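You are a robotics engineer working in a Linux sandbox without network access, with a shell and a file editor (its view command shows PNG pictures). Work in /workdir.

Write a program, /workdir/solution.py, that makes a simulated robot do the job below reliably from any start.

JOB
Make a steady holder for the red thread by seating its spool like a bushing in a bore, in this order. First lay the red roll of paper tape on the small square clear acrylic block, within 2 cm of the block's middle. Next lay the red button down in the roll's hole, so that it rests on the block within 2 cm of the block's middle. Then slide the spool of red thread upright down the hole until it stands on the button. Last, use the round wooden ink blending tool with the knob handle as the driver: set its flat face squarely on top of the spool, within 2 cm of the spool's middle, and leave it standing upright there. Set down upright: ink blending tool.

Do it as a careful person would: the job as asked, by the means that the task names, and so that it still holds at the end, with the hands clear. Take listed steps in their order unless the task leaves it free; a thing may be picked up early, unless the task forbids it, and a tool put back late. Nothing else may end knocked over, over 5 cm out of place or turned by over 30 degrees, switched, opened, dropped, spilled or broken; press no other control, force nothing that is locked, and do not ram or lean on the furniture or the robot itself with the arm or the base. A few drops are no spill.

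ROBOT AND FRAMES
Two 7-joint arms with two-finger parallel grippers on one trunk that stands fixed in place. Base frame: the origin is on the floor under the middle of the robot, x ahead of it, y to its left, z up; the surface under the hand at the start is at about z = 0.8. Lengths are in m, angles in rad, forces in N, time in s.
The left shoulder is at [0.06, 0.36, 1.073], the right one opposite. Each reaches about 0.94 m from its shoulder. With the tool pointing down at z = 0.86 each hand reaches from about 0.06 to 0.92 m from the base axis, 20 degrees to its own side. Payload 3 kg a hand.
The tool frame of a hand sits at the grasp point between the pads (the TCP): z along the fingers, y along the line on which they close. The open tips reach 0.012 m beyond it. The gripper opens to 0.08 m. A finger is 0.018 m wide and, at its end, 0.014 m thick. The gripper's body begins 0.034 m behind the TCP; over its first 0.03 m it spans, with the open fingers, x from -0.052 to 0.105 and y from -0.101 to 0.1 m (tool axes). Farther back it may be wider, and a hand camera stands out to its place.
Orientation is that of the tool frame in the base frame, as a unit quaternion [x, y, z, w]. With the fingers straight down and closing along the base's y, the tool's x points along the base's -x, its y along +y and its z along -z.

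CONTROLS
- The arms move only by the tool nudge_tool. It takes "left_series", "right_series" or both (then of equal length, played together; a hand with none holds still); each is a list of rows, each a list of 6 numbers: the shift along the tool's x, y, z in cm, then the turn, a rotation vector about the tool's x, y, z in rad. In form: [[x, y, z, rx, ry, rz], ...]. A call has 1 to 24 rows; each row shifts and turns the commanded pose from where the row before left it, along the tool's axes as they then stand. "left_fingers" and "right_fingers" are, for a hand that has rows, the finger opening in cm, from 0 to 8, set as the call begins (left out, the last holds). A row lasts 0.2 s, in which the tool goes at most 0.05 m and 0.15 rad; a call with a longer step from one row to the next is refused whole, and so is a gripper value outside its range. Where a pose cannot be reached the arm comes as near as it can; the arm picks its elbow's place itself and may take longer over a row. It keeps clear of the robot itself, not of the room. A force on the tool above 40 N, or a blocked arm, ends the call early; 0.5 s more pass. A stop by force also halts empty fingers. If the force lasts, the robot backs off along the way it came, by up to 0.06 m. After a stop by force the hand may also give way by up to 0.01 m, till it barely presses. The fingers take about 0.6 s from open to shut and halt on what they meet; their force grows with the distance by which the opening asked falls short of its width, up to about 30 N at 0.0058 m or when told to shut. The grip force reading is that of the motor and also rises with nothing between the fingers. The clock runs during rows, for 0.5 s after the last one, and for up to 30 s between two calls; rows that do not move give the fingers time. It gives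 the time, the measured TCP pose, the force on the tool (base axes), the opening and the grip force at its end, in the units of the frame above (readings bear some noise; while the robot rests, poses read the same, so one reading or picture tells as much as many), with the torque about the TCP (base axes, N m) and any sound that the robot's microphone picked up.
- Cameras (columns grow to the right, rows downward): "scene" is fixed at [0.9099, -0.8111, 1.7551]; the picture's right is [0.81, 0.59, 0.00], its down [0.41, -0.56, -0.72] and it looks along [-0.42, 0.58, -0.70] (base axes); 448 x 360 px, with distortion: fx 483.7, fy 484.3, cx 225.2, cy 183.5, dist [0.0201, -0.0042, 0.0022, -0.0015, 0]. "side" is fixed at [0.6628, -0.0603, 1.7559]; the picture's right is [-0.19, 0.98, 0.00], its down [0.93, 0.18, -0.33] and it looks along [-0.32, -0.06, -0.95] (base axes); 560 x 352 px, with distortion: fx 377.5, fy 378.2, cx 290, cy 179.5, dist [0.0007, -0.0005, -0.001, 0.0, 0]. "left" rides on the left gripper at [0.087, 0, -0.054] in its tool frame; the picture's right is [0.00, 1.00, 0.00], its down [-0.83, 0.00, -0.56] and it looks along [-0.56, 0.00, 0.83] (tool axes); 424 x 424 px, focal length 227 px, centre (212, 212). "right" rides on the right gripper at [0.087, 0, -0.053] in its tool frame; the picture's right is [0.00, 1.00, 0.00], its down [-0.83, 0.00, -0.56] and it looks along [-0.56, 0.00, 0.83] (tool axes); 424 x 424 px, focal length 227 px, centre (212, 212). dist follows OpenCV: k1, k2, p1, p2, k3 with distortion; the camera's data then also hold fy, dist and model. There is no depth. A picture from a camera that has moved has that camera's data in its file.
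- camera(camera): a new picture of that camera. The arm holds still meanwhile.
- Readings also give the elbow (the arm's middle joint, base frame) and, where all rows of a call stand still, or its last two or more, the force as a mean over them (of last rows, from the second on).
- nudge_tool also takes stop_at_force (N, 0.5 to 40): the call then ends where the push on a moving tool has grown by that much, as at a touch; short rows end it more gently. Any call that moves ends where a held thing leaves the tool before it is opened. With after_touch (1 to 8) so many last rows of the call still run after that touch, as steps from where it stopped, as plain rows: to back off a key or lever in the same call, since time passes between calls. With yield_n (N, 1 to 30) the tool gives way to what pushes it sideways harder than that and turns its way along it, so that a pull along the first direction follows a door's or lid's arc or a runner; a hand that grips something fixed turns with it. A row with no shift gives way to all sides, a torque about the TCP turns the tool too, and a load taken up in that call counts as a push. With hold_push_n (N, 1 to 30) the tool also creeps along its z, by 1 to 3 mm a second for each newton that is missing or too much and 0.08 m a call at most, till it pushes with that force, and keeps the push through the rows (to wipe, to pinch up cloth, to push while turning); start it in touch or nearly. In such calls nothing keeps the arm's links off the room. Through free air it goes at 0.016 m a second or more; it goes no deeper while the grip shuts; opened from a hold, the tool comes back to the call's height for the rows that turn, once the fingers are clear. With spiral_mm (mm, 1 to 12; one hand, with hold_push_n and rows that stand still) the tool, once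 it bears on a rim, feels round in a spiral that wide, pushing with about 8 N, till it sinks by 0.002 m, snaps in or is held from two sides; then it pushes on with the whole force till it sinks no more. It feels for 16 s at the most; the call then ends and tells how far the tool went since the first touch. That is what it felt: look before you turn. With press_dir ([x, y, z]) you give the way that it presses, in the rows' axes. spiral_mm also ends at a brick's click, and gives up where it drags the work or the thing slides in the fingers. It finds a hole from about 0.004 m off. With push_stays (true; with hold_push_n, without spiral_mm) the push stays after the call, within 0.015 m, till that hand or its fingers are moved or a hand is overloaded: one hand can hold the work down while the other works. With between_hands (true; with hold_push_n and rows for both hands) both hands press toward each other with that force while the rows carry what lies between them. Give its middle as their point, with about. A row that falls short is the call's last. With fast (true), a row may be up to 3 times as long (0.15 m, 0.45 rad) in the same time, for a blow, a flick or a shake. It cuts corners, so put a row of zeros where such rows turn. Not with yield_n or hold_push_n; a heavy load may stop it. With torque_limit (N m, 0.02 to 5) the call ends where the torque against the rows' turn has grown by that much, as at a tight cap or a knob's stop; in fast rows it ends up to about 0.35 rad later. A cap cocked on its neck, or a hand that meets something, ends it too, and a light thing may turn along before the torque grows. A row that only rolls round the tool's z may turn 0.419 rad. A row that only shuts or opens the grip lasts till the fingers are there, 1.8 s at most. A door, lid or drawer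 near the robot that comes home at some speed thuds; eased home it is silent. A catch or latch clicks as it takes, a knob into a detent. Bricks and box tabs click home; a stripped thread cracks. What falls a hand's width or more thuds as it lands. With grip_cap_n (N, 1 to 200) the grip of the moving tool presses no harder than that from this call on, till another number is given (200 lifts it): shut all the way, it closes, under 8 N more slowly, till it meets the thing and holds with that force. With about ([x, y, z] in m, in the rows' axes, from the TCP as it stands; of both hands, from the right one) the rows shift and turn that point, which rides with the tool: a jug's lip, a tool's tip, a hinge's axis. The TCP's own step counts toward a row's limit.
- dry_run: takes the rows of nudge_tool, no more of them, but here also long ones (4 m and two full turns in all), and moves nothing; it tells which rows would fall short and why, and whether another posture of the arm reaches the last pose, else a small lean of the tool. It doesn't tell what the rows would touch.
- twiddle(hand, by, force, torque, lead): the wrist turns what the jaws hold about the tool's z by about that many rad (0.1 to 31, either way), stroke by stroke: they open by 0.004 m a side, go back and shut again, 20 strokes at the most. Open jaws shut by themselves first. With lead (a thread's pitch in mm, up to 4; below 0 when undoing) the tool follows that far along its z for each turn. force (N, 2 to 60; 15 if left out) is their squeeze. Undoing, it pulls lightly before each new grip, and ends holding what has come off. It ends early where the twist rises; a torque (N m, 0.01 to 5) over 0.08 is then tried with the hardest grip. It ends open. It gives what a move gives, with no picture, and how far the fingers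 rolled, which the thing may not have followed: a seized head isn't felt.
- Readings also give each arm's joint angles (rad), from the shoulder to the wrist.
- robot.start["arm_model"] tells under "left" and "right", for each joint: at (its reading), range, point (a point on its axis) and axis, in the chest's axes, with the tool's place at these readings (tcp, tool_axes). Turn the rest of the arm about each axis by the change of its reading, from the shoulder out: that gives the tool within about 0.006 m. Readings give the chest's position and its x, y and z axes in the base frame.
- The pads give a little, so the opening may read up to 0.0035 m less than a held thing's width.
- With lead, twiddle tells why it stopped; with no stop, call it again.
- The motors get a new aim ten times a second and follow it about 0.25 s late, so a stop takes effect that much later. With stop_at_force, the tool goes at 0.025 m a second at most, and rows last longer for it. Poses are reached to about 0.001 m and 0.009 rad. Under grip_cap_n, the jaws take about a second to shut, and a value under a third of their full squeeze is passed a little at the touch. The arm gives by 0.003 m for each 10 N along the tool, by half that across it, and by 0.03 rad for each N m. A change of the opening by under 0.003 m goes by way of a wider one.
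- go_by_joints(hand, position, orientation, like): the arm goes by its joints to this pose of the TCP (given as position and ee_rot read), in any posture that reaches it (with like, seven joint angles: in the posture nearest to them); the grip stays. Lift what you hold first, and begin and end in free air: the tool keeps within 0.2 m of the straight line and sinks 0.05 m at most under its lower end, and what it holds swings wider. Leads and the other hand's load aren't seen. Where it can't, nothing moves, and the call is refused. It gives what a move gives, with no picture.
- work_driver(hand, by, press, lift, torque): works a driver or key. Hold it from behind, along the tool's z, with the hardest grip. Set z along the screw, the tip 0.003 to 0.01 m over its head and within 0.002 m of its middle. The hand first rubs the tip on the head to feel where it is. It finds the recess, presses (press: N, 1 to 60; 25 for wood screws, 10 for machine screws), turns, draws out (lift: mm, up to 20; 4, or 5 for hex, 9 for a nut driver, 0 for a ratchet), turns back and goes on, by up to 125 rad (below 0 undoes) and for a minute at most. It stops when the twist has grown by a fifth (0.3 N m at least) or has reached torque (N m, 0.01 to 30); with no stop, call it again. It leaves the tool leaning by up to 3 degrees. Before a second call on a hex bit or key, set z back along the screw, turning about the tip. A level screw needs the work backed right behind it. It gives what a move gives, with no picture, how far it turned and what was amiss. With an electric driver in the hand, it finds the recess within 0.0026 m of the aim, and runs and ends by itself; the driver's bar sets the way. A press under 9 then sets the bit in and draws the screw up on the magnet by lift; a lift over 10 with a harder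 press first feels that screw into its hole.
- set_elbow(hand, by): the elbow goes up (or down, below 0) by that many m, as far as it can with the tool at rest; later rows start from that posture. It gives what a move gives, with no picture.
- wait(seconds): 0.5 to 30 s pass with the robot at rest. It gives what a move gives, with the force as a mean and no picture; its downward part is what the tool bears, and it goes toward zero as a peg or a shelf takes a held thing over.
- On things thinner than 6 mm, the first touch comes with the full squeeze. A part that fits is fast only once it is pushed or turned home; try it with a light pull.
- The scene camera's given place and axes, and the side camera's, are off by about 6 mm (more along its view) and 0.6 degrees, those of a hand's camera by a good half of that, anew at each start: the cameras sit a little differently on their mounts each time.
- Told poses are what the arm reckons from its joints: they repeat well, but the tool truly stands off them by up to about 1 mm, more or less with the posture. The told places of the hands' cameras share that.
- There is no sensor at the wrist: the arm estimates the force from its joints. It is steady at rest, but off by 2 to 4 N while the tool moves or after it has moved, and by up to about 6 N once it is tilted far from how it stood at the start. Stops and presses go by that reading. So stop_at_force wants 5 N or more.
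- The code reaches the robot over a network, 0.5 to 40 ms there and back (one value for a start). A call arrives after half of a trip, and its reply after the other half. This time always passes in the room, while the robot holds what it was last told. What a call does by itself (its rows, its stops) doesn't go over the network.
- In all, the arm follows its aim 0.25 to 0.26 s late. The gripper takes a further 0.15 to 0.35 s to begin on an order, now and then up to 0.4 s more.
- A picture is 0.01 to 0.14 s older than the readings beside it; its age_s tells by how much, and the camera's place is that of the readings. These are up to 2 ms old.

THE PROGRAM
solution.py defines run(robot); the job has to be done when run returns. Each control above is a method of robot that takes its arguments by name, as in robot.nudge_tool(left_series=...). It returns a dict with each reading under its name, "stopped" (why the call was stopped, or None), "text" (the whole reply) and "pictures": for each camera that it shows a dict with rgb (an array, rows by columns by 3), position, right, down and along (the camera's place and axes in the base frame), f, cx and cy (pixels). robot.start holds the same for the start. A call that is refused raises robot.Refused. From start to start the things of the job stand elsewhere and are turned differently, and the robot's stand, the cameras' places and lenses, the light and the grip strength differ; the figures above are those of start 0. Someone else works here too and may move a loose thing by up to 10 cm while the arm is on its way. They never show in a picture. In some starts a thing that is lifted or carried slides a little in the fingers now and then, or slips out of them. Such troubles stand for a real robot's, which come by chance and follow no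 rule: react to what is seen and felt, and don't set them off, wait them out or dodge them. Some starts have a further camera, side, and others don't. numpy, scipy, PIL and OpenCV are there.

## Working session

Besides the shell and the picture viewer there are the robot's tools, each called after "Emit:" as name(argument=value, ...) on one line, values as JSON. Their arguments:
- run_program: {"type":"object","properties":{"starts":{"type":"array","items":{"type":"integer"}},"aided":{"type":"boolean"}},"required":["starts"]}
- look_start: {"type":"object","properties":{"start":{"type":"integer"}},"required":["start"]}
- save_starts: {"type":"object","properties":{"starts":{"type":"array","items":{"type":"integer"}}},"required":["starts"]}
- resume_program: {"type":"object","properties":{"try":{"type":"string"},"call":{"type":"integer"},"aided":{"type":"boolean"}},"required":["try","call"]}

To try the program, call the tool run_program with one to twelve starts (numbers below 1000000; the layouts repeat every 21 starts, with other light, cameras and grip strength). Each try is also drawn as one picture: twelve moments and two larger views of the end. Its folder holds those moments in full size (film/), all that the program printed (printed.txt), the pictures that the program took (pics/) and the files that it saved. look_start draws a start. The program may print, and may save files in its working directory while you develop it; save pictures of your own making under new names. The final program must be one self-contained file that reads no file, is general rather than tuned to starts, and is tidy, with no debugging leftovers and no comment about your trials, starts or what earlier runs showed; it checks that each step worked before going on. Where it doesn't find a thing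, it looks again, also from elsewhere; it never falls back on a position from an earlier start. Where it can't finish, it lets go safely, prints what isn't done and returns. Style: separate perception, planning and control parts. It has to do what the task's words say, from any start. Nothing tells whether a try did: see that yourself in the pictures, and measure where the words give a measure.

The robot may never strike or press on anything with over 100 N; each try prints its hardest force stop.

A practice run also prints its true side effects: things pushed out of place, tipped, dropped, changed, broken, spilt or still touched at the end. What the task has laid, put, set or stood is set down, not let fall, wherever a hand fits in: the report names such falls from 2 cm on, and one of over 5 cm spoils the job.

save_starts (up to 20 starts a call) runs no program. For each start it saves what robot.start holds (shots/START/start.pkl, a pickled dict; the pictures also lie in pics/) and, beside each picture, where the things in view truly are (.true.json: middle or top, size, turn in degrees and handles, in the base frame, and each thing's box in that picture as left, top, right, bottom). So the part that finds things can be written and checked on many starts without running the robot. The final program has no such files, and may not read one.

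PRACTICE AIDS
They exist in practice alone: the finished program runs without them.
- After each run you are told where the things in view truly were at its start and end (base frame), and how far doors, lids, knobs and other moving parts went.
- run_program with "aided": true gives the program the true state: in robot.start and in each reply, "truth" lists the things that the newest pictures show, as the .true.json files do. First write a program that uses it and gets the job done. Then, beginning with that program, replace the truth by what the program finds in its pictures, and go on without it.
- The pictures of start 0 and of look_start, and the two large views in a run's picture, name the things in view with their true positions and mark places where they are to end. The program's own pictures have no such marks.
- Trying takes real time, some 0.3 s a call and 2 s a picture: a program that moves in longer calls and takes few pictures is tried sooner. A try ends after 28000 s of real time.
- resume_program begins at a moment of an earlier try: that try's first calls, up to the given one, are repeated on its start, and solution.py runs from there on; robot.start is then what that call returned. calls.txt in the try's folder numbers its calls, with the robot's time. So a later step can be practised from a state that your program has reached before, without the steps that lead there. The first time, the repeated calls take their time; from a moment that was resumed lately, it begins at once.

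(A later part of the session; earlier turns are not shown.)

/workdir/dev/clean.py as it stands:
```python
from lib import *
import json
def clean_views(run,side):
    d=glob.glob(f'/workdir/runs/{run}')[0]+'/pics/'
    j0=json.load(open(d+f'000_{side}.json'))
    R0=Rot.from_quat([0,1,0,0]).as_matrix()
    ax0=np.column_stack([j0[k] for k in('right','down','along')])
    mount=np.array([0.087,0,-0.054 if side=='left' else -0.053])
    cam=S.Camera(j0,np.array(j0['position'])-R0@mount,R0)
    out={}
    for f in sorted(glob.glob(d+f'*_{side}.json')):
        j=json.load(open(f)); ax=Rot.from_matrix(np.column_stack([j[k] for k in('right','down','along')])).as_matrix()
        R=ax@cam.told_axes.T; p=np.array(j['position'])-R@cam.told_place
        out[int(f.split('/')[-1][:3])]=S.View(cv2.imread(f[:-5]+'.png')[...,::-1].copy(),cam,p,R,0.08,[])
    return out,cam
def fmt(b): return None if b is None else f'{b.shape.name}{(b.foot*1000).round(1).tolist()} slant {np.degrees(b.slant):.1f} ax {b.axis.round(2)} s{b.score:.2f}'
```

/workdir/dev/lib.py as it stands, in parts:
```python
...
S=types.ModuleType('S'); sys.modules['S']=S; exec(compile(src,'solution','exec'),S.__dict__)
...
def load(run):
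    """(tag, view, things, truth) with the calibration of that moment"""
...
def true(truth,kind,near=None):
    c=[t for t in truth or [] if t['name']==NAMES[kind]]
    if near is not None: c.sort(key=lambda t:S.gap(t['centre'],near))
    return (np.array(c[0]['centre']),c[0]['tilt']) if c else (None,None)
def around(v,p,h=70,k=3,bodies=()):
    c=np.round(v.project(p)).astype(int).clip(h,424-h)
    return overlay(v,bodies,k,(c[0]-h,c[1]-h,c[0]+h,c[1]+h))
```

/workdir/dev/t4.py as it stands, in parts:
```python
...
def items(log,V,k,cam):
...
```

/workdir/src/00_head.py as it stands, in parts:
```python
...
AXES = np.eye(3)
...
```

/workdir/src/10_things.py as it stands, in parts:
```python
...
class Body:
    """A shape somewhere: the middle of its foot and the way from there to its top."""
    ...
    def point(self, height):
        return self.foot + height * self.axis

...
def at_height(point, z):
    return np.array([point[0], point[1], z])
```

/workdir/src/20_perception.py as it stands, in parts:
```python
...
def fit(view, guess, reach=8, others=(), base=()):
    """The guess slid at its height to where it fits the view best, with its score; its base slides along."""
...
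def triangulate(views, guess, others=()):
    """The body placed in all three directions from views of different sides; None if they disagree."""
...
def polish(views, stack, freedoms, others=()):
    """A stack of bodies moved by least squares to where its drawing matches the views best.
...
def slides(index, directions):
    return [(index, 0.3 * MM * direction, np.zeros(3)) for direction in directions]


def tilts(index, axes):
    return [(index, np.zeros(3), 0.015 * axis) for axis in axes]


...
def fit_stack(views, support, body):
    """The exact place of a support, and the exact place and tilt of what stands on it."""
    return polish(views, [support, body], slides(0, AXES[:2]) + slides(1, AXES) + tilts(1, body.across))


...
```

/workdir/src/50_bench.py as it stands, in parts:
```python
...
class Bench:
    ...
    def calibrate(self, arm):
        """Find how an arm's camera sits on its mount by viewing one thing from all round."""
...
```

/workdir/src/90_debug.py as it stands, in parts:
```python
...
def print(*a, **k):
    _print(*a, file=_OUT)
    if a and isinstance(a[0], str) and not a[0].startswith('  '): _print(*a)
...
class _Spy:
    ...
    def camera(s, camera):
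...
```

View /workdir/dev/a.png

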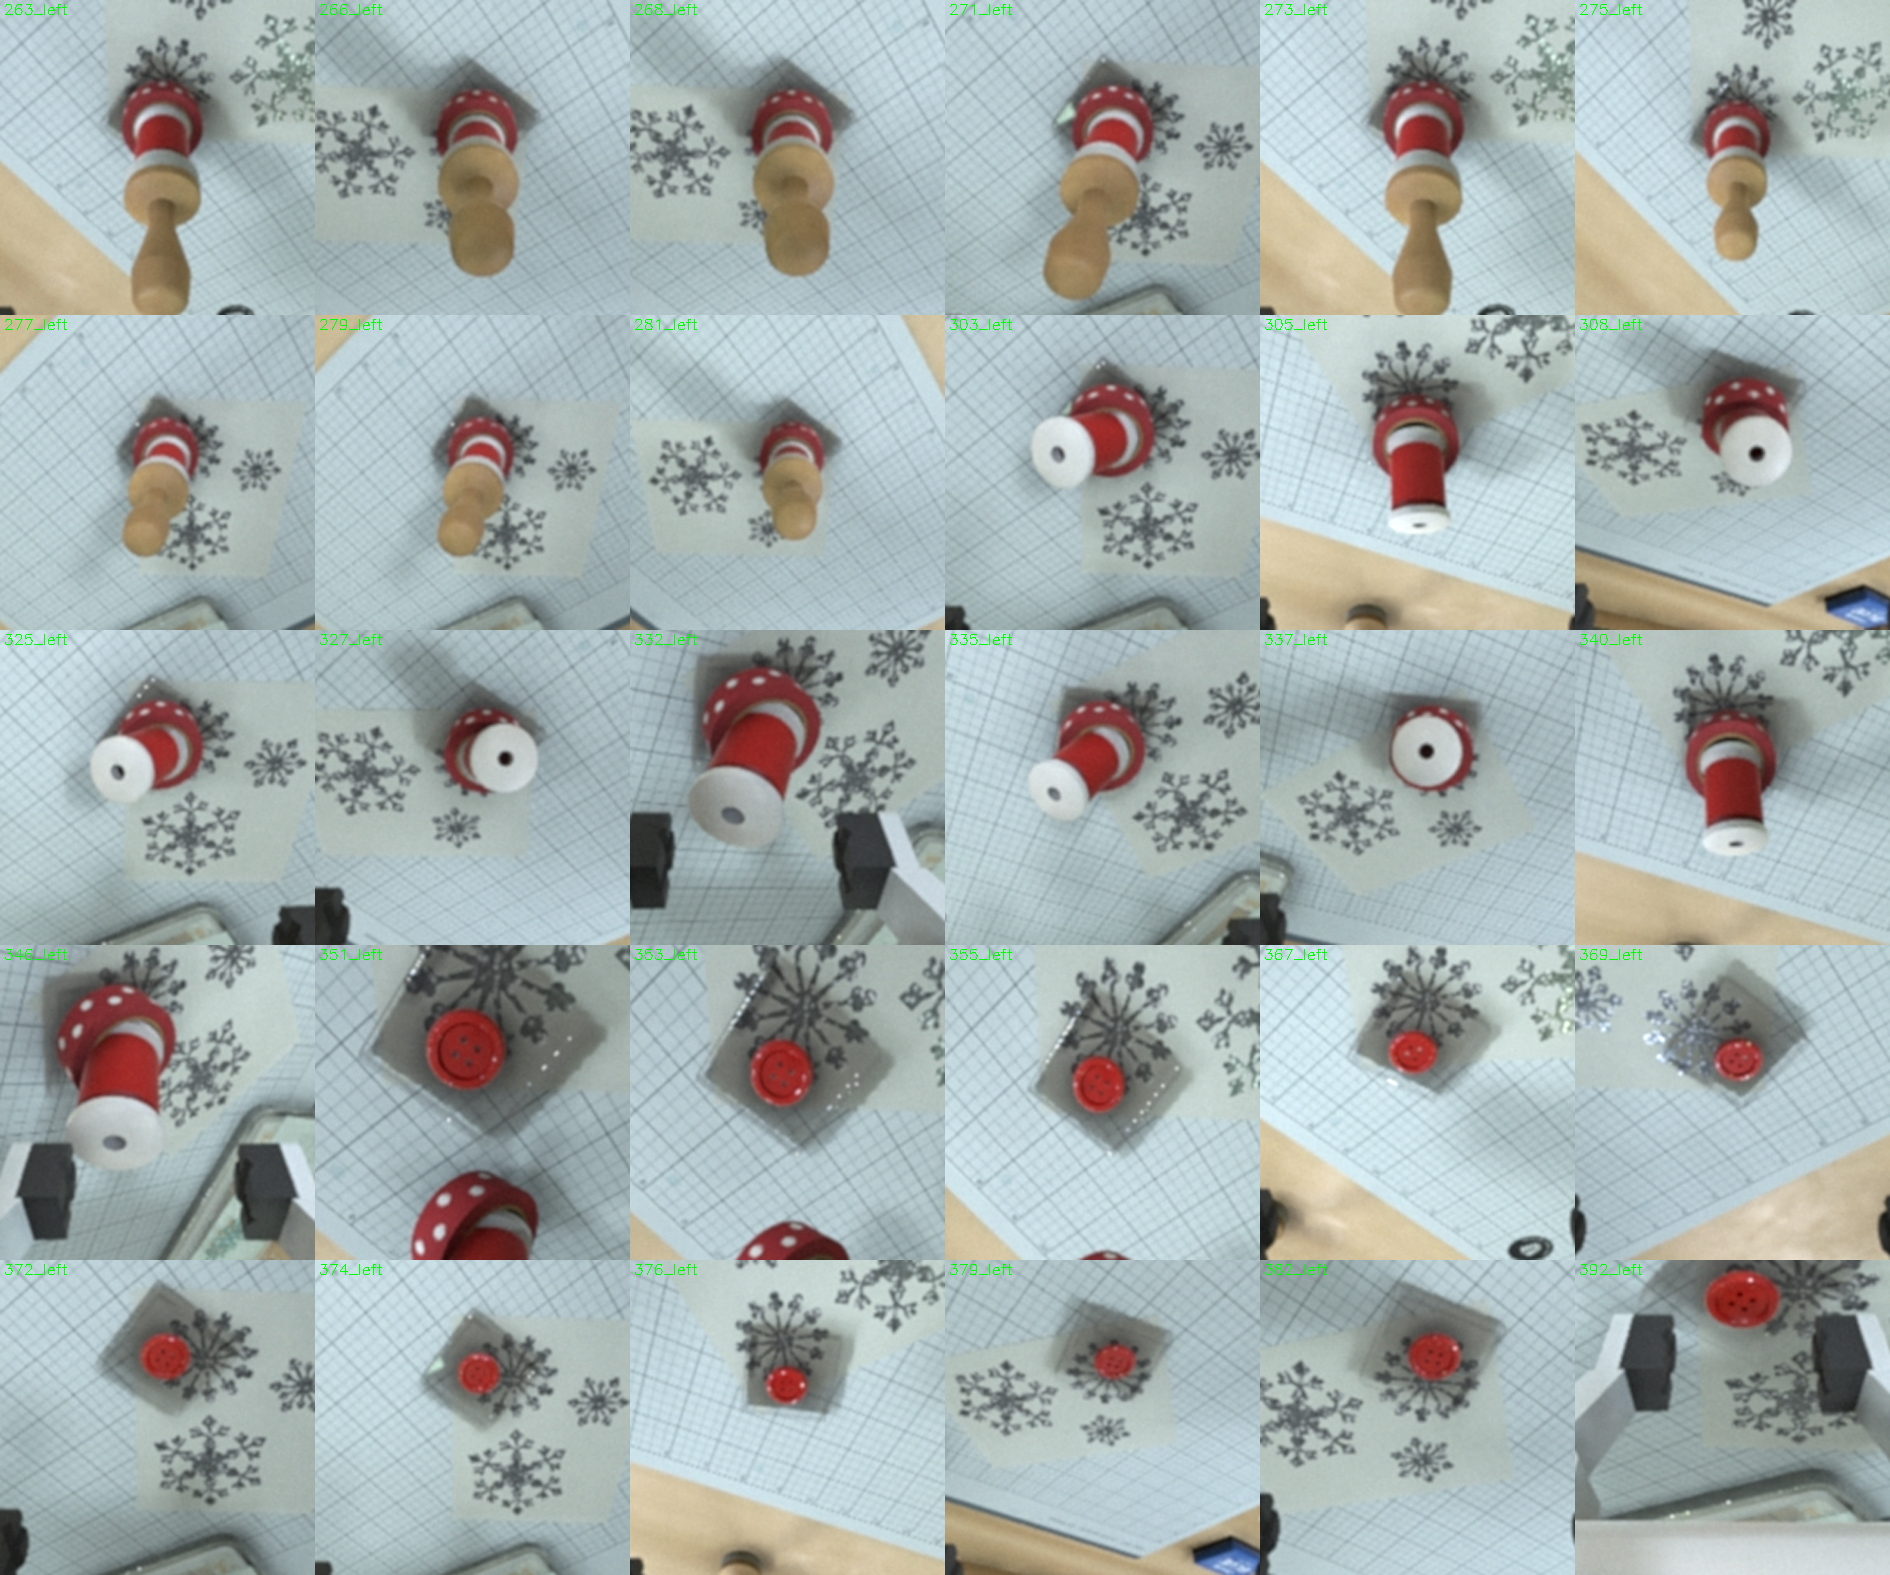

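```bash
cd /workdir/dev; cat > t70.py <<'E'
from clean import *
V,cam=clean_views('048_start131','left')
body=S.Body(S.SPOOL,np.array([.47,.375,.8]))
tour=[V[n] for n in (154,156,158,160,162,165)]
for _ in range(2): cam.calibrate([(v,S.fit(v,body,14)) for v in tour])
cam.calibrated=True
for v in V.values(): v.__dict__.pop('free',None); v.__dict__.pop('colours',None)
roll=S.Body(S.ROLL,np.array([.616,-.061,.814]))
sp=S.triangulate([V[231],V[233]],S.Body(S.SPOOL,roll.top),[roll]); print(fmt(sp))
roll,sp=S.fit_stack([V[231],V[233]],S.Body(S.ROLL,S.at_height(sp.foot,.814)),sp); print(fmt(roll),fmt(sp))
g=S.Body(S.TOOL,sp.top)
for a,b in ((257,259),(275,277),(279,281),(275,281),(261,263),(263,266)):
    t=S.triangulate([V[a],V[b]],g,[roll,sp]); print(a,b,fmt(t))
    print('   stack',[fmt(x) for x in S.polish([V[a],V[b]],[roll,sp,g],S.slides(0,S.AXES[:2])+S.slides(1,S.AXES)+S.tilts(1,sp.across)+S.slides(2,S.AXES)+S.tilts(2,g.across))])
cv2.imwrite('a.png',np.hstack([around(V[n],g.point(0),90,3,[roll,sp,g]) for n in (257,259,263)])[...,::-1])
for a,b in((303,305),(305,308),(335,337),(337,340)):
    s=S.triangulate([V[a],V[b]],sp,[roll]); print(a,b,fmt(s))
E
python3 t70.py
```

```text
thread spool[615.1, -58.1, 828.4] slant 0.0 ax [0. 0. 1.] s0.99
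tape roll[615.0, -57.5, 814.0] slant 0.0 ax [0. 0. 1.] s0.00 thread spool[615.8, -58.0, 828.1] slant 2.1 ax [-0.03 -0.01  1.  ] s0.99
257 259 blending tool[612.9, -61.2, 870.6] slant 7.9 ax [-0.09 -0.1   0.99] s0.99
   stack ['tape roll[615.3, -57.4, 814.0] slant 0.0 ax [0. 0. 1.] s0.00', 'thread spool[616.0, -58.0, 829.2] slant 6.4 ax [-0.09 -0.06  0.99] s0.99', 'blending tool[613.0, -61.1, 869.8] slant 8.1 ax [-0.09 -0.1   0.99] s0.00']
275 277 blending tool[612.7, -61.3, 870.9] slant 7.9 ax [-0.09 -0.1   0.99] s0.98
   stack ['tape roll[615.1, -57.5, 814.0] slant 0.0 ax [0. 0. 1.] s0.00', 'thread spool[615.6, -58.1, 830.2] slant 5.3 ax [-0.08 -0.05  1.  ] s0.99', 'blending tool[612.7, -61.3, 870.1] slant 8.0 ax [-0.09 -0.1   0.99] s0.00']
279 281 blending tool[613.3, -61.9, 870.3] slant 7.7 ax [-0.09 -0.1   0.99] s0.99
   stack ['tape roll[615.0, -58.3, 814.0] slant 0.0 ax [0. 0. 1.] s0.00', 'thread spool[616.0, -57.1, 827.5] slant 8.7 ax [-0.03 -0.15  0.99] s0.99', 'blending tool[613.1, -61.5, 869.5] slant 7.9 ax [-0.09 -0.11  0.99] s0.00']
275 281 blending tool[613.0, -61.3, 870.8] slant 8.0 ax [-0.09 -0.11  0.99] s0.99
   stack ['tape roll[615.4, -57.6, 814.0] slant 0.0 ax [0. 0. 1.] s0.00', 'thread spool[616.5, -58.2, 830.5] slant 8.5 ax [-0.14 -0.04  0.99] s0.99', 'blending tool[612.9, -61.5, 870.2] slant 7.9 ax [-0.09 -0.1   0.99] s0.00']
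261 263 blending tool[613.4, -61.3, 870.9] slant 8.3 ax [-0.11 -0.1   0.99] s0.93
   stack ['tape roll[615.2, -57.4, 814.0] slant 0.0 ax [0. 0. 1.] s0.00', 'thread spool[616.3, -57.7, 829.3] slant 7.9 ax [-0.11 -0.07  0.99] s0.99', 'blending tool[613.3, -61.0, 871.0] slant 8.4 ax [-0.11 -0.1   0.99] s0.00']
263 266 blending tool[613.9, -60.2, 871.3] slant 10.5 ax [-0.12 -0.14  0.98] s0.93
   stack ['tape roll[615.7, -57.5, 814.0] slant 0.0 ax [0. 0. 1.] s0.00', 'thread spool[616.7, -57.5, 829.4] slant 9.8 ax [-0.13 -0.11  0.99] s0.99', 'blending tool[613.7, -60.7, 870.9] slant 9.8 ax [-0.11 -0.13  0.99] s0.00']
303 305 thread spool[610.1, -57.8, 830.9] slant 20.1 ax [-0.28 -0.2   0.94] s0.90
305 308 None
335 337 None
337 340 None
```

```bash
cd /workdir; cat dev/e18.py; grep -v '^pic\|^grip' runs/020_start0/printed.txt | cut -c1-420 | head -40; for f in 4 5 6 7 8 9 10; do echo "--- e$f"; cat dev/e$f.py | cut -c1-220; done
```

```text
def yaws(): return [(x['name'].split()[-1],x['centre'],x['yaw'],x['tilt']) for x in W.last['truth'] if x['name'].split()[-1] in ('roll','spool')]
def run(robot):
    R=A(robot,'right'); R0=down(0.3); S=['spool','roll']
    c=np.array([0.6600,-0.0597]); zt=0.8841; k=np.array([-0.2,0.0])
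    for it in range(7):
        R.go([*c,zt+0.003],R0,f=0,say=False,hold=3); R.go(R.cp+np.r_[c,zt+0.002]-R.p,say=False); base=R.cp.copy(); base[2]=zt; out=[]
        ds=(0.001,0.003,0.006,0.010,0.014,0.018)
        for d in ds:
            R.go(base+np.r_[k*d,-d],R0,step=0.002,say=False); out.append((*((R.p[:2]-c)*1000).round(1).tolist(),round(float(R.p[2]-0.88)*1000,1),W.last['right_contact_force']))
            if W.last['stopped']: break
        print('##',it,yaws()); print('\n'.join(map(str,out)))
        if R.p[2]<0.881: R.pic('in'); break
        R.go(base+[0,0,0.003],R0,step=0.003,say=False); R.pic('seat'); print('   after',yaws())
        c=np.array(truth('thread spool')[0][:2])*0.5+c*0.5 if np.abs(truth('thread spool')[0][:2]-c).max()>0.0007 else c
        R.grip(4,n=2); R.go([*c,0.875],R0,step=0.005,say=False); R.go(R.cp+np.r_[c,0.875]-R.p,say=False); R.grip(0,grip_cap_n=10,n=3)
        p=R.cp.copy(); R.go(p+[0,0,0.002],say=False); R.go(p+[0,0,0.002],down(0.3+np.radians(3)),say=False); R.go(p-[0,0,0.0005],say=False); print('   turned',(R.p[:2]-c).round(4),yaws())
        R.grip(4,n=2,grip_cap_n=200); R.go([*c,zt+0.004],R0,say=False)
    dump()
## 0 [('roll', [0.659, -0.059, 0.821], -166.0, 0), ('spool', [0.659, -0.059, 0.849], 4.0, 1)]
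(0.3, 0.2, 4.0, [1.0, 1.4, 2.5])
(0.2, 0.0, 3.6, [1.6, 1.4, 6.6])
(0.0, 0.2, 3.5, [1.5, -0.2, 9.5])
(0.1, 0.3, 3.3, [0.4, -0.6, 15.9])
(-0.1, 0.5, 3.2, [1.2, -1.3, 22.3])
(0.0, 0.8, 3.1, [-0.9, -2.3, 29.5])
   after [('roll', [0.659, -0.059, 0.822], -166.0, 0), ('spool', [0.659, -0.059, 0.85], 5.0, 0)]
   turned [0.0001 0.0008] [('roll', [0.659, -0.059, 0.822], -166.0, 0), ('spool', [0.659, -0.059, 0.85], 7.0, 0)]
## 1 [('roll', [0.66, -0.058, 0.821], -166.0, 1), ('spool', [0.66, -0.058, 0.849], 7.0, 1)]
(-0.3, 0.6, 4.0, [0.2, 2.8, 1.3])
(-0.1, 0.6, 3.9, [-0.6, 2.3, 4.9])
(-0.3, 0.8, 3.7, [-0.1, 1.3, 9.9])
(-0.7, 0.8, 3.3, [-0.8, 1.1, 16.1])
(-0.5, 1.1, 3.2, [-2.9, 0.1, 23.1])
(-0.7, 1.3, 3.1, [-2.6, -1.2, 28.2])
   after [('roll', [0.66, -0.058, 0.822], -166.0, 0), ('spool', [0.66, -0.058, 0.85], 7.0, 0)]
   turned [-0.0005  0.001 ] [('roll', [0.66, -0.057, 0.822], -166.0, 0), ('spool', [0.66, -0.057, 0.85], 10.0, 0)]
## 2 [('roll', [0.66, -0.057, 0.821], -166.0, 1), ('spool', [0.66, -0.057, 0.849], 10.0, 1)]
(-0.5, 0.2, 4.1, [0.4, 0.6, 2.8])
(-0.5, 0.2, 4.0, [-0.2, 0.5, 5.6])
(-0.7, 0.2, 3.8, [-0.1, 1.2, 10.4])
(-0.8, 0.5, 3.5, [0.5, -0.4, 17.0])
(-0.7, 0.7, 3.5, [-1.0, -1.0, 22.5])
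(-0.8, 1.0, 3.4, [-0.8, -2.2, 28.9])
   after [('roll', [0.66, -0.056, 0.822], -166.0, 0), ('spool', [0.66, -0.056, 0.85], 10.0, 0)]
   turned [-0.0006 -0.0006] [('roll', [0.661, -0.057, 0.822], -166.0, 0), ('spool', [0.66, -0.057, 0.85], 13.0, 1)]
## 3 [('roll', [0.661, -0.056, 0.821], -166.0, 1), ('spool', [0.66, -0.056, 0.849], 13.0, 1)]
(0.0, 0.0, 4.3, [0.8, 2.0, 2.0])
(-0.1, 0.4, 4.1, [0.2, 2.1, 4.7])
(-0.8, 0.6, 3.8, [1.6, 1.1, 9.7])
(-0.9, 0.8, 3.6, [0.7, 1.1, 17.1])
(-0.8, 1.0, 3.5, [-0.9, 0.3, 22.7])
(-1.0, 1.2, 3.4, [-0.6, -0.8, 29.1])
   after [('roll', [0.661, -0.056, 0.822], -166.0, 0), ('spool', [0.661, -0.056, 0.85], 13.0, 0)]
   turned [-0.0001 -0.0001] [('roll', [0.661, -0.056, 0.822], -166.0, 0), ('spool', [0.661, -0.057, 0.85], 16.0, 0)]
## 4 [('roll', [0.661, -0.056, 0.821], -166.0, 1), ('spool', [0.661, -0.056, 0.849], 16.0, 1)]
(-1.0, 0.7, 4.0, [0.5, 1.6, 2.0])
(-0.9, 0.7, 3.9, [-0.1, 1.1, 5.2])
(-1.1, 0.7, 3.6, [-0.8, 1.2, 9.8])
--- e4
def run(robot):
    R=A(robot,'right')
    R0=R.R; p0=R.p; b=np.array([0,0,0.0296]); S=['spool','roll','button']
    foot=p0+R0.apply(b); hole=np.array([foot[0],foot[1],0.829])
    u=R0.apply([1,0,0]); u[2]=0; u/=np.linalg.norm(u); v=np.cross([0,0,1],u)
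    def pose(s,h,a,t=0):
        Rn=Rot.from_rotvec(v*a)*R0
        return hole+u*s+v*t+[0,0,h]-Rn.apply(b),Rn
    a=0.22
    R.go(*pose(-0.003,0.008,a),step=0.005); R.pic('tilt',show=S)
    R.go(*pose(-0.003,0.0012,a),step=0.001,stop_at_force=6); R.pic('dip',show=S)
    R.go(*pose(0.002,0.0012,a),step=0.001); R.pic('tow',show=S)
    R.go(*pose(0.002,-0.003,a),step=0.001,stop_at_force=6); R.pic('sink',show=S)
    R.go(*pose(0.002,-0.004,0),step=0.001,astep=0.03); R.pic('up',show=S)
    R.go(*pose(0.002,-0.014,0),step=0.001,stop_at_force=6); R.pic('home',show=S)
    z=R.p[2]-p0[2]+foot[2]-0.829+0.001
    for s,t in ((0.006,0),(-0.002,0),(0.002,0),(0.002,0.004),(0.002,-0.004),(0.002,0)):
        R.go(*pose(s,z,0,t),step=0.002); R.pic(f'play{s},{t}',show=S)
    R.go(*pose(0.002,0.01,0),step=0.002); R.pic('out',show=S)
    dump()
--- e5
def run(robot):
    R=A(robot,'right'); S=['spool','roll','block']
    R0=R.R; p0=R.p; u=R0.apply([1,0,0])
    R.go(p0+u*0.0003-[0,0,0.004],step=0.002); R.pic('near',show=S)
    W.last=robot.nudge_tool(right_series=[[0]*6]*5,hold_push_n=10,spiral_mm=2); R.say('spiral'); print(W.last['text'][:300]); R.pic('spiral',show=S)
    for f in (10,20):
        W.last=robot.nudge_tool(right_series=[[0,0,0,0,0,0.05]]*6+[[0,0,0,0,0,-0.05]]*12+[[0,0,0,0,0,0.05]]*6,hold_push_n=f); R.say('twist'); R.pic('twist',show=S)
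    R.sync()
    R.go(R.p+[0,0,0.02],step=0.002); R.pic('out',show=S)
    dump()
--- e6
def run(robot):
    R=A(robot,'right'); L=A(robot,'left')
    roll=truth('red paper tape roll')[0]; sp=truth('thread spool')[0]; tl=truth('ink blending tool')[0]; btn=truth('button')[0]
    at=lambda c,z:[c[0],c[1],z]
    def widths(H,c,z,yaws,op,name):
        for y in yaws:
            H.go(at(c,z),down(y),say=False); H.grip(0,grip_cap_n=10); w1=W.last[H.side+'_width']
            t=[(x['centre'],x['yaw'],x['tilt']) for x in W.last['truth'] if x['name']==name][:1]
            H.grip(0,grip_cap_n=200); print('##',name,z,round(np.degrees(y)),w1,W.last[H.side+'_width'],t); H.grip(op)
    L.go([0.45,0.45,1.05],down(),say=False)
    R.go(at(roll,0.88),down(),f=6); R.pic('r'); widths(R,roll,0.816,np.radians([0,6,12,18,24,30,36,42]),6,'red paper tape roll'); R.go(at(roll,0.9))
    R.go(at(btn,0.9),down(),f=3.5); R.pic('b'); R.go(at(btn,0.82)); widths(R,btn,0.8136,np.radians([0,9,18,27,36]),3.5,'button'); R.go(at(btn,0.95)); R.go([0.45,-0.4,1.0])
    L.go(at(sp,0.92),down(0.3),f=5); L.pic('s'); widths(L,sp,0.847,np.radians([20,26,32,38,44,50,56]),5,'thread spool')
    for z in (0.838,0.828,0.824,0.818): widths(L,sp,z,np.radians([56]),5,'thread spool')
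    L.go(at(sp,0.92)); L.go(at(tl,0.92),down(-1.2)); L.pic('t')
    for z in (0.872,0.866,0.860,0.854,0.848,0.842,0.836): widths(L,tl,z,[-1.2],5,'ink blending tool')
    L.pic('t')
    dump()
--- e7
def run(robot):
    R=A(robot,'right'); S=['spool','roll','block']
    R0=R.R; p0=R.p; u=R0.apply([1,0,0])
    R.go(p0+u*0.0002-[0,0,0.004],step=0.002); R.pic('near',show=S)
    for f in (5,10,20,30):
        W.last=robot.nudge_tool(right_series=[[0]*6]*10,hold_push_n=f); R.say(f'push{f}')
    R.pic('push',show=S)
    for ax in (4,3):
      for a in (0.05,0.1):
        def row(x):
            r=[0]*6; r[ax]=x; return r
        W.last=robot.nudge_tool(right_series=[row(a/4)]*4+[row(-a/4)]*8+[row(a/4)]*4+[[0]*6]*4,hold_push_n=25,about=[0,0,0.0296]); R.say(f'rock{ax} {a}'); R.pic('rock',show=S)
    R.sync()
    R.go(R.p+[0,0,0.02],step=0.002); R.pic('out',show=S)
    dump()
--- e8
def run(robot):
    R=A(robot,'right'); S=['spool','roll','block']
    R.grip(5); R.sync(); c=R.p.copy(); R0=down(0.3)
    R.pic('rel',show=S)
    R.go([c[0],c[1],0.90],R0,step=0.02); R.grip(0); R.pic('above',show=S)
    R.go([c[0],c[1],0.885],R0,step=0.005)
    for f in (5,10,20,30,30):
        W.last=robot.nudge_tool(right_series=[[0]*6]*20,hold_push_n=f); R.say(f'push{f}')
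    R.pic('push',show=S)
    R.sync(); R.go(R.p+[0,0,0.003])
    R.go(R.p-[0,0,0.02],step=0.001);R.pic('push40',show=S)
    R.go(R.p+[0,0,0.02],step=0.002); R.pic('out',show=S)
    dump()
--- e9
def run(robot):
    R=A(robot,'right')
    R0=R.R; p0=R.p; b=np.array([0,0,0.0296]); S=['spool','roll','block']
    foot=p0+R0.apply(b); hole=np.array([foot[0],foot[1],0.829])
    u=R0.apply([1,0,0]); u[2]=0; u/=np.linalg.norm(u); v=np.cross([0,0,1],u)
    def pose(s,h,a,t=0):
        Rn=Rot.from_rotvec(v*a)*R0
        return hole+u*s+v*t+[0,0,h]-Rn.apply(b),Rn
    def rep(tag):
        f=R.p+R.R.apply(b)-hole
        print('##',tag,'s,t,h',(np.array([f@u,f@v,f[2]])*1000).round(1),'tilt',round(np.degrees((R.R*R0.inv()).as_rotvec()@v),1),'F',np.round([np.dot(W.last['right_contact_force'],a) for a in (u,v,[0,0,1])],1),'T',W.last
    a=0.52
    R.go(*pose(0,0.012,0),step=0.005,say=False)
    R.go(*pose(0,0.012,a),step=0.005,astep=0.06,say=False); rep('tilt'); R.pic('tilt')
    for h in (0.005,0.003,0.001,-0.001,-0.003,-0.005,-0.007):
        R.go(*pose(-0.0005,h,a),step=0.001,say=False); rep(f'h{h}')
        if h in (0.003,-0.003,-0.007): R.pic('dip')
    for aa,h in ((0.42,-0.008),(0.32,-0.010),(0.24,-0.012),(0.16,-0.014),(0.08,-0.015),(0,-0.016)):
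        R.go(*pose(0,h,aa),step=0.001,astep=0.025,say=False); rep(f'a{aa}'); R.pic('right')
    dump()
--- e10
def run(robot):
    R=A(robot,'right'); b=np.array([0,0,0.0296]); foot=R.p+R.R.apply(b)
    I=Ins(R,b,[foot[0],foot[1],0.829]); a=0.52
    R.go(*I.pose(0,0.012,0),step=0.005,say=False)
    R.go(*I.pose(0,0.012,a),step=0.005,astep=0.06,say=False)
    R.go(*I.pose(-0.0005,0.002,a),step=0.001,say=False); I.bias[2]=0.002; I.rep('in')
    for F in (8,16,24,28,30,30,30,30): I.step(F,a,-0.0005)
    R.pic('deep')
    for aa in (0.45,0.38,0.31,0.24,0.18,0.12,0.06,0,0): I.step(30,aa,-0.0005); R.pic('right')
    dump()
```

```bash
cd /workdir; python3 - <<'E'
import json,glob
f=sorted(glob.glob('shots/*/pics/*scene*.true.json')+glob.glob('shots/*/*scene*.true.json')+glob.glob('start0/pics/*.true.json'))
print(f[:3])
d=json.load(open(f[0]))
d=d if isinstance(d,list) else d.get('things',d)
for t in d: print({k:v for k,v in t.items() if k!='box'})
E
```

```text
['shots/0/pics/000_scene.true.json', 'shots/1/pics/000_scene.true.json', 'shots/10/pics/000_scene.true.json']
{'name': 'red paper tape roll', 'centre': [0.353, -0.225, 0.807], 'size': [0.042, 0.04, 0.015], 'yaw': -166.0, 'tilt': 0, 'foot_top_z': [0.8, 0.815]}
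{'name': 'small acrylic block', 'centre': [0.662, -0.058, 0.809], 'size': [0.048, 0.048, 0.01], 'yaw': -75.0, 'tilt': 0, 'foot_top_z': [0.804, 0.814]}
{'name': 'button', 'centre': [0.532, -0.38, 0.802], 'size': [0.022, 0.021, 0.004], 'yaw': 92.0, 'tilt': 0, 'foot_top_z': [0.8, 0.804]}
{'name': 'thread spool', 'centre': [0.443, 0.155, 0.821], 'size': [0.028, 0.028, 0.043], 'yaw': 37.0, 'tilt': 0, 'foot_top_z': [0.8, 0.843]}
{'name': 'ink blending tool', 'centre': [0.366, 0.137, 0.832], 'size': [0.032, 0.032, 0.065], 'yaw': 111.0, 'tilt': 0, 'foot_top_z': [0.8, 0.865]}
{'name': 'large acrylic block', 'centre': [0.605, 0.225, 0.806], 'size': [0.084, 0.064, 0.012], 'yaw': -82.0, 'tilt': 0, 'foot_top_z': [0.8, 0.812]}
{'name': 'cream note card', 'centre': [0.705, 0.225, 0.8], 'size': [0.089, 0.064, 0.0], 'yaw': -87.0, 'tilt': 0, 'foot_top_z': [0.8, 0.8]}
{'name': 'white background card', 'centre': [0.62, 0.35, 0.8], 'size': [0.075, 0.1, 0.0], 'yaw': -94.0, 'tilt': 0, 'foot_top_z': [0.8, 0.8]}
{'name': 'blue ink pad lid', 'centre': [0.805, 0.225, 0.812], 'size': [0.075, 0.052, 0.011], 'yaw': -95.0, 'tilt': 0, 'foot_top_z': [0.807, 0.818]}
{'name': 'blue ink pad', 'centre': [0.805, 0.225, 0.807], 'size': [0.075, 0.052, 0.014], 'yaw': -95.0, 'tilt': 0, 'foot_top_z': [0.8, 0.813]}
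{'name': 'button', 'centre': [0.505, -0.25, 0.802], 'size': [0.022, 0.021, 0.004], 'yaw': -90.0, 'tilt': 0, 'foot_top_z': [0.8, 0.804]}
{'name': 'noel stamp', 'centre': [0.785, 0.32, 0.813], 'size': [0.05, 0.03, 0.026], 'yaw': -100.0, 'tilt': 0, 'foot_top_z': [0.8, 0.826]}
{'name': 'teal sparkle pen', 'centre': [0.577, -0.415, 0.806], 'size': [0.011, 0.011, 0.139], 'yaw': 92.0, 'tilt': 90, 'foot_top_z': [0.8, 0.811]}
{'name': 'fine-tip glue bottle', 'centre': [0.505, -0.45, 0.812], 'size': [0.024, 0.024, 0.061], 'yaw': -90.0, 'tilt': 90, 'foot_top_z': [0.8, 0.824]}
{'name': 'glue nozzle', 'centre': [0.545, -0.45, 0.812], 'size': [0.018, 0.018, 0.033], 'yaw': -90.0, 'tilt': 90, 'foot_top_z': [0.803, 0.821]}
{'name': 'silver sparkle pen', 'centre': [0.614, -0.418, 0.806], 'size': [0.011, 0.011, 0.139], 'yaw': 95.0, 'tilt': 90, 'foot_top_z': [0.8, 0.811]}
```

```bash
cd /workdir; for d in runs/046_* runs/047_*; do echo -n "$(basename $d) "; grep '> fit_stack' $d/debug.txt | python3 -c "
import sys,re,numpy as np
for l in sys.stdin:
    v=re.findall(r'\[([-\d., ]+)\]',l); v=[np.array(eval(x)) for x in v]
    e=v[1]-v[0]; ax=v[2] if len(v)>2 else np.array([0,0,1.])
    print(f'e {e[:2].round(1)} {np.hypot(*e[:2]):.2f} dz {e[2]:.1f} tilt {np.degrees(np.hypot(*ax[:2])):.1f}',end=' | ')
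"; grep 'TRUE tool\|TRUE spool' $d/debug.txt | tail -2 | awk '{$1="";printf "%s ",$0}'; grep '> triangulate blend' $d/debug.txt | tail -1 | cut -c28-; done
```

```text
046_start110 e [-0.4 -0.5] 0.64 dz 15.0 tilt 0.8 |  spool [ 0.614 -0.061 0.85 ] 0  tool [ 0.615 -0.061 0.904] 0 ol[614.8, -60.8, 872.1]s0.98 
046_start111 e [0.7 0.1] 0.71 dz 13.4 tilt 1.4 |  tool [ 0.585 -0.007 0.863] 1  tool [ 0.616 -0.06 0.904] 1 ol[615.4, -59.4, 871.3]s0.97 
046_start112 e [ 0.4 -0.7] 0.81 dz 15.9 tilt 1.7 |  tool [0.806 0.064 0.862] 1  tool [0.862 0.041 0.904] 1 ol[862.5, 40.9, 871.8]s0.97 
046_start113 e [-0.3 -0.2] 0.36 dz 15.2 tilt 0.3 |  spool [ 0.614 -0.009 0.85 ] 1  tool [ 0.616 -0.007 0.904] 1 ol[616.2, -7.1, 871.6]s0.98 
046_start114 e [-5.1 10. ] 11.23 dz 0.7 tilt 0.0 | e [-0.2 -0.7] 0.73 dz 16.3 tilt 1.2 |  tool [ 0.576 -0.154 0.863] 0  tool [ 0.615 -0.108 0.904] 0 ol[614.8, -107.3, 871.8]s0.97 
046_start115 e [ 0.1 -0.4] 0.41 dz 16.3 tilt 1.0 |  tool [ 0.58 -0.06 0.864] 0  tool [ 0.615 -0.01 0.904] 0 ol[614.2, -9.9, 871.7]s0.98 
046_start116 e [ 0.7 -0.3] 0.76 dz 15.3 tilt 2.3 |  spool [ 0.663 -0.01 0.85 ] 1  tool [ 0.663 -0.009 0.904] 1 ol[662.7, -8.8, 871.6]s0.97 
046_start117 e [-0.6 -0.7] 0.92 dz 15.7 tilt 1.3 |  spool [ 0.615 -0.061 0.85 ] 0  tool [ 0.616 -0.06 0.904] 0 ol[616.3, -59.9, 872.0]s0.98 
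046_start118 e [-0.1  0.6] 0.61 dz 14.8 tilt 2.1 |  spool [ 0.714 -0.06 0.85 ] 1  tool [ 0.714 -0.06 0.904] 1 ol[713.7, -59.9, 871.4]s0.97 
046_start119 e [0.3 0. ] 0.30 dz 15.5 tilt 0.7 |  tool [0.583 0.04 0.863] 1  tool [ 0.615 -0.009 0.904] 0 ol[615.0, -8.8, 871.9]s0.98 
047_start114 e [0.2 0.1] 0.22 dz 15.0 tilt 0.5 |  spool [ 0.616 -0.111 0.85 ] 1  tool [ 0.616 -0.111 0.904] 1 ol[616.6, -111.1, 871.3]s0.98 
047_start120 e [-0.8 -0.3] 0.85 dz 15.3 tilt 1.6 |  spool [ 0.613 -0.06 0.85 ] 0  tool [ 0.614 -0.061 0.904] 0 ol[614.3, -59.9, 872.5]s0.98 
047_start121 e [-0.6 -0.3] 0.67 dz 15.3 tilt 1.2 |  spool [ 0.713 -0.01 0.85 ] 1  tool [ 0.713 -0.01 0.904] 1 ol[712.1, -9.6, 871.8]s0.98 
047_start122 e [-0.1 -0.1] 0.14 dz 15.0 tilt 0.4 |  spool [ 0.615 -0.058 0.85 ] 1  tool [ 0.615 -0.058 0.904] 1 ol[614.7, -57.8, 871.9]s0.98 
047_start123 e [-0.4 -0.2] 0.45 dz 15.0 tilt 0.6 |  spool [ 0.663 -0.06 0.85 ] 1  tool [ 0.664 -0.06 0.904] 1 ol[663.9, -59.6, 871.8]s0.98 
047_start124 e [-0.1  0.3] 0.32 dz 15.5 tilt 1.3 |  spool [ 0.664 -0.059 0.85 ] 0  tool [ 0.664 -0.059 0.904] 0 ol[664.0, -59.1, 871.5]s0.98 
047_start125 e [-0.5 -0.2] 0.54 dz 15.9 tilt 1.0 |  tool [ 0.628 -0.109 0.861] 1  tool [ 0.664 -0.059 0.904] 0 ol[663.7, -58.4, 870.6]s0.98 
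047_start126 e [-0.5 -0.3] 0.58 dz 14.6 tilt 0.7 |  spool [ 0.665 -0.059 0.85 ] 1  tool [ 0.665 -0.058 0.904] 1 ol[664.6, -59.2, 871.2]s0.98 
047_start127 e [0.2 0.1] 0.22 dz 15.3 tilt 0.6 |  spool [ 0.715 -0.058 0.85 ] 1  tool [ 0.715 -0.059 0.904] 1 ol[714.7, -58.8, 871.8]s0.98 
047_start128 e [0.4 0.1] 0.41 dz 15.4 tilt 1.0 |  tool [ 0.692 -0.051 0.862] 0  tool [ 0.713 -0.108 0.904] 1 ol[712.7, -108.5, 870.8]s0.96 
047_start129 e [-0.2 -0.4] 0.45 dz 16.6 tilt 1.0 |  spool [ 0.713 -0.014 0.85 ] 0  tool [ 0.713 -0.013 0.904] 0 ol[713.2, -12.5, 872.8]s0.98 
047_start130 e [-0.1 -0.6] 0.61 dz 16.4 tilt 1.1 |  tool [ 0.689 -0.006 0.863] 0  tool [ 0.714 -0.061 0.904] 1 ol[714.0, -60.7, 871.8]s0.97 
```

```bash
cd /workdir; cat > solution.py <<'E'
import numpy as np
def run(robot):
    print([k for k in robot.start], list(robot.start.get('pictures',{})))
    for k in range(2):
        r=robot.camera(camera='left')
        for t in r['truth']:
            if t['name'].split()[-1] in ('roll','spool','tool','block'): print(t['name'],t['centre'],t['yaw'],t['tilt'],t['foot_top_z'])
        robot.wait(seconds=20)
E
sed -n 205,266p runs/048_start131/calls.txt | tr '\n' ';'
```

```text
205 391.4 s nudge_tool;206 392.8 s nudge_tool;207 392.8 s camera;208 395.0 s nudge_tool;209 396.3 s nudge_tool;210 397.4 s nudge_tool;211 401.5 s nudge_tool;212 401.5 s camera;213 405.2 s nudge_tool;214 406.5 s nudge_tool;215 407.9 s nudge_tool;216 412.0 s nudge_tool;217 412.9 s nudge_tool;218 414.2 s nudge_tool;219 415.9 s nudge_tool;220 415.9 s camera;221 419.6 s nudge_tool;222 419.6 s camera;223 421.6 s nudge_tool;224 421.6 s camera;225 425.4 s nudge_tool;226 425.4 s camera;227 430.9 s nudge_tool;228 432.2 s nudge_tool;229 432.2 s camera;230 433.9 s nudge_tool;231 433.9 s camera;232 437.6 s nudge_tool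;233 437.6 s camera;234 441.5 s nudge_tool;235 441.5 s camera;236 443.2 s nudge_tool;237 443.3 s camera;238 446.8 s nudge_tool;239 446.8 s camera;240 448.6 s nudge_tool;241 448.6 s camera;242 452.3 s nudge_tool;243 452.4 s camera;244 456.4 s nudge_tool;245 457.7 s nudge_tool;246 459.0 s nudge_tool;247 460.4 s nudge_tool;248 461.7 s nudge_tool;249 463.0 s nudge_tool;250 463.0 s camera;251 465.2 s nudge_tool;252 466.5 s nudge_tool;253 467.7 s nudge_tool;254 472.4 s nudge_tool;255 473.7 s nudge_tool;256 475.1 s nudge_tool;257 476.4 s nudge_tool;258 477.7 s nudge_tool;259 482.3 s nudge_tool;260 483.2 s nudge_tool;261 484.5 s nudge_tool;262 488.5 s nudge_tool;263 488.5 s camera;264 493.1 s nudge_tool;265 493.1 s camera;266 498.4 s nudge_tool;
```

Emit:
resume_program(try="048_start131", call=262, aided=true)

```text
start 131: the program ran to its end; ended at 530 s after 4 calls; force stops 0; side effects: none; picture: runs/049_start131/film.png
truly, at the start (base frame, m): red paper tape roll middle [0.449, -0.205, 0.807], turned 91.0 degrees; small acrylic block middle [0.612, -0.058, 0.809], turned -75.0 degrees; button middle [0.493, -0.133, 0.802], turned 178.0 degrees; thread spool middle [0.467, 0.376, 0.821], turned -129.0 degrees; ink blending tool middle [0.441, -0.08, 0.832], turned 130.0 degrees; large acrylic block middle [0.555, 0.225, 0.806], turned -82.0 degrees; white background card middle [0.57, 0.35, 0.8], turned -94.0 degrees; button middle [0.455, -0.25, 0.802], turned -90.0 degrees; cream note card middle [0.655, 0.225, 0.8], turned -87.0 degrees; medium silver snowflake middle [0.627, -0.048, 0.804], turned -88.0 degrees; white card panel middle [0.668, -0.055, 0.804], turned -129.0 degrees; large silver snowflake middle [0.684, -0.084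, 0.804], turned -33.0 degrees; grid paper pad middle [0.674, -0.061, 0.802], turned -90.0 degrees; noel stamp middle [0.735, 0.32, 0.813], turned -100.0 degrees; small silver snowflake middle [0.669, -0.017, 0.804], turned -67.0 degrees; blue ink pad lid middle [0.755, 0.225, 0.812], turned -95.0 degrees
truly, at the end (base frame, m): red paper tape roll middle [0.611, -0.058, 0.822], turned 154.0 degrees; small acrylic block middle [0.612, -0.058, 0.809], turned -75.0 degrees; button middle [0.61, -0.058, 0.816], turned -159.0 degrees; thread spool middle [0.602, -0.063, 0.843], turned 1.0 degrees; ink blending tool middle [0.446, -0.087, 0.832], turned -45.0 degrees; medium silver snowflake middle [0.627, -0.048, 0.804], turned -88.0 degrees; white card panel middle [0.669, -0.055, 0.804], turned -129.0 degrees; grid paper pad middle [0.674, -0.061, 0.802], turned -90.0 degrees; small silver snowflake middle [0.669, -0.017, 0.804], turned -67.0 degrees; large silver snowflake middle [0.685, -0.084, 0.804], turned -33.0 degrees; practice card middle [0.806, -0.193, 0.816], turned -100.0 degrees; aqua snowflake middle [0.781, -0.228, 0.817], turned -77.0 degrees; scratched cutting plate middle [0.8, -0.208, 0.814], turned -96.0 degrees; frosted base plate middle [0.802, -0.212, 0.807], turned -97.0 degrees; yellow plastic shim middle [0.808, -0.209, 0.812], turned -93.0 degrees; button middle [0.455, -0.25, 0.802], turned -90.0 degrees
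truly, parts that move: third advent drawer slides from 0 (shut) to 92 (open) mm: 0 at the start, 0 to 0 on the way, 0 at the end; second advent drawer slides from 0 (shut) to 92 (open) mm: 0 at the start, 0 to 0 on the way, 0 at the end; star punch button slides from 0 (shut) to 8 (open) mm: -0 at the start, -0 to -0 on the way, -0 at the end
['stopped', 'text', 'time', 'left_position', 'left_ee_rot', 'left_contact_force', 'left_mean force', 'left_ft_torque', 'left_width', 'left_finger_force', 'left_joint angles', 'left_elbow', 'right_position', 'right_ee_rot', 'right_contact_force', 'right_mean force', 'right_ft_torque', 'right_width', 'right_finger_force', 'right_joint angles', 'right_elbow', "left joints allow a turn about the tool's z of", 'chest position', 'chest axes', 'truth', 'pictures', 'arm_model'] []
red paper tape roll [0.611, -0.058, 0.822] 154.0 0 [0.814, 0.829]
small acrylic block [0.612, -0.058, 0.809] -75.0 0 [0.804, 0.814]
thread spool [0.602, -0.063, 0.843] 1.0 32 [0.815, 0.871]
ink blending tool [0.446, -0.087, 0.832] -45.0 0 [0.8, 0.865]
red paper tape roll [0.611, -0.058, 0.822] 154.0 0 [0.814, 0.829]
small acrylic block [0.612, -0.058, 0.809] -75.0 0 [0.804, 0.814]
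thread spool [0.602, -0.063, 0.843] 1.0 32 [0.815, 0.871]
ink blending tool [0.446, -0.087, 0.832] -45.0 0 [0.8, 0.865]
```

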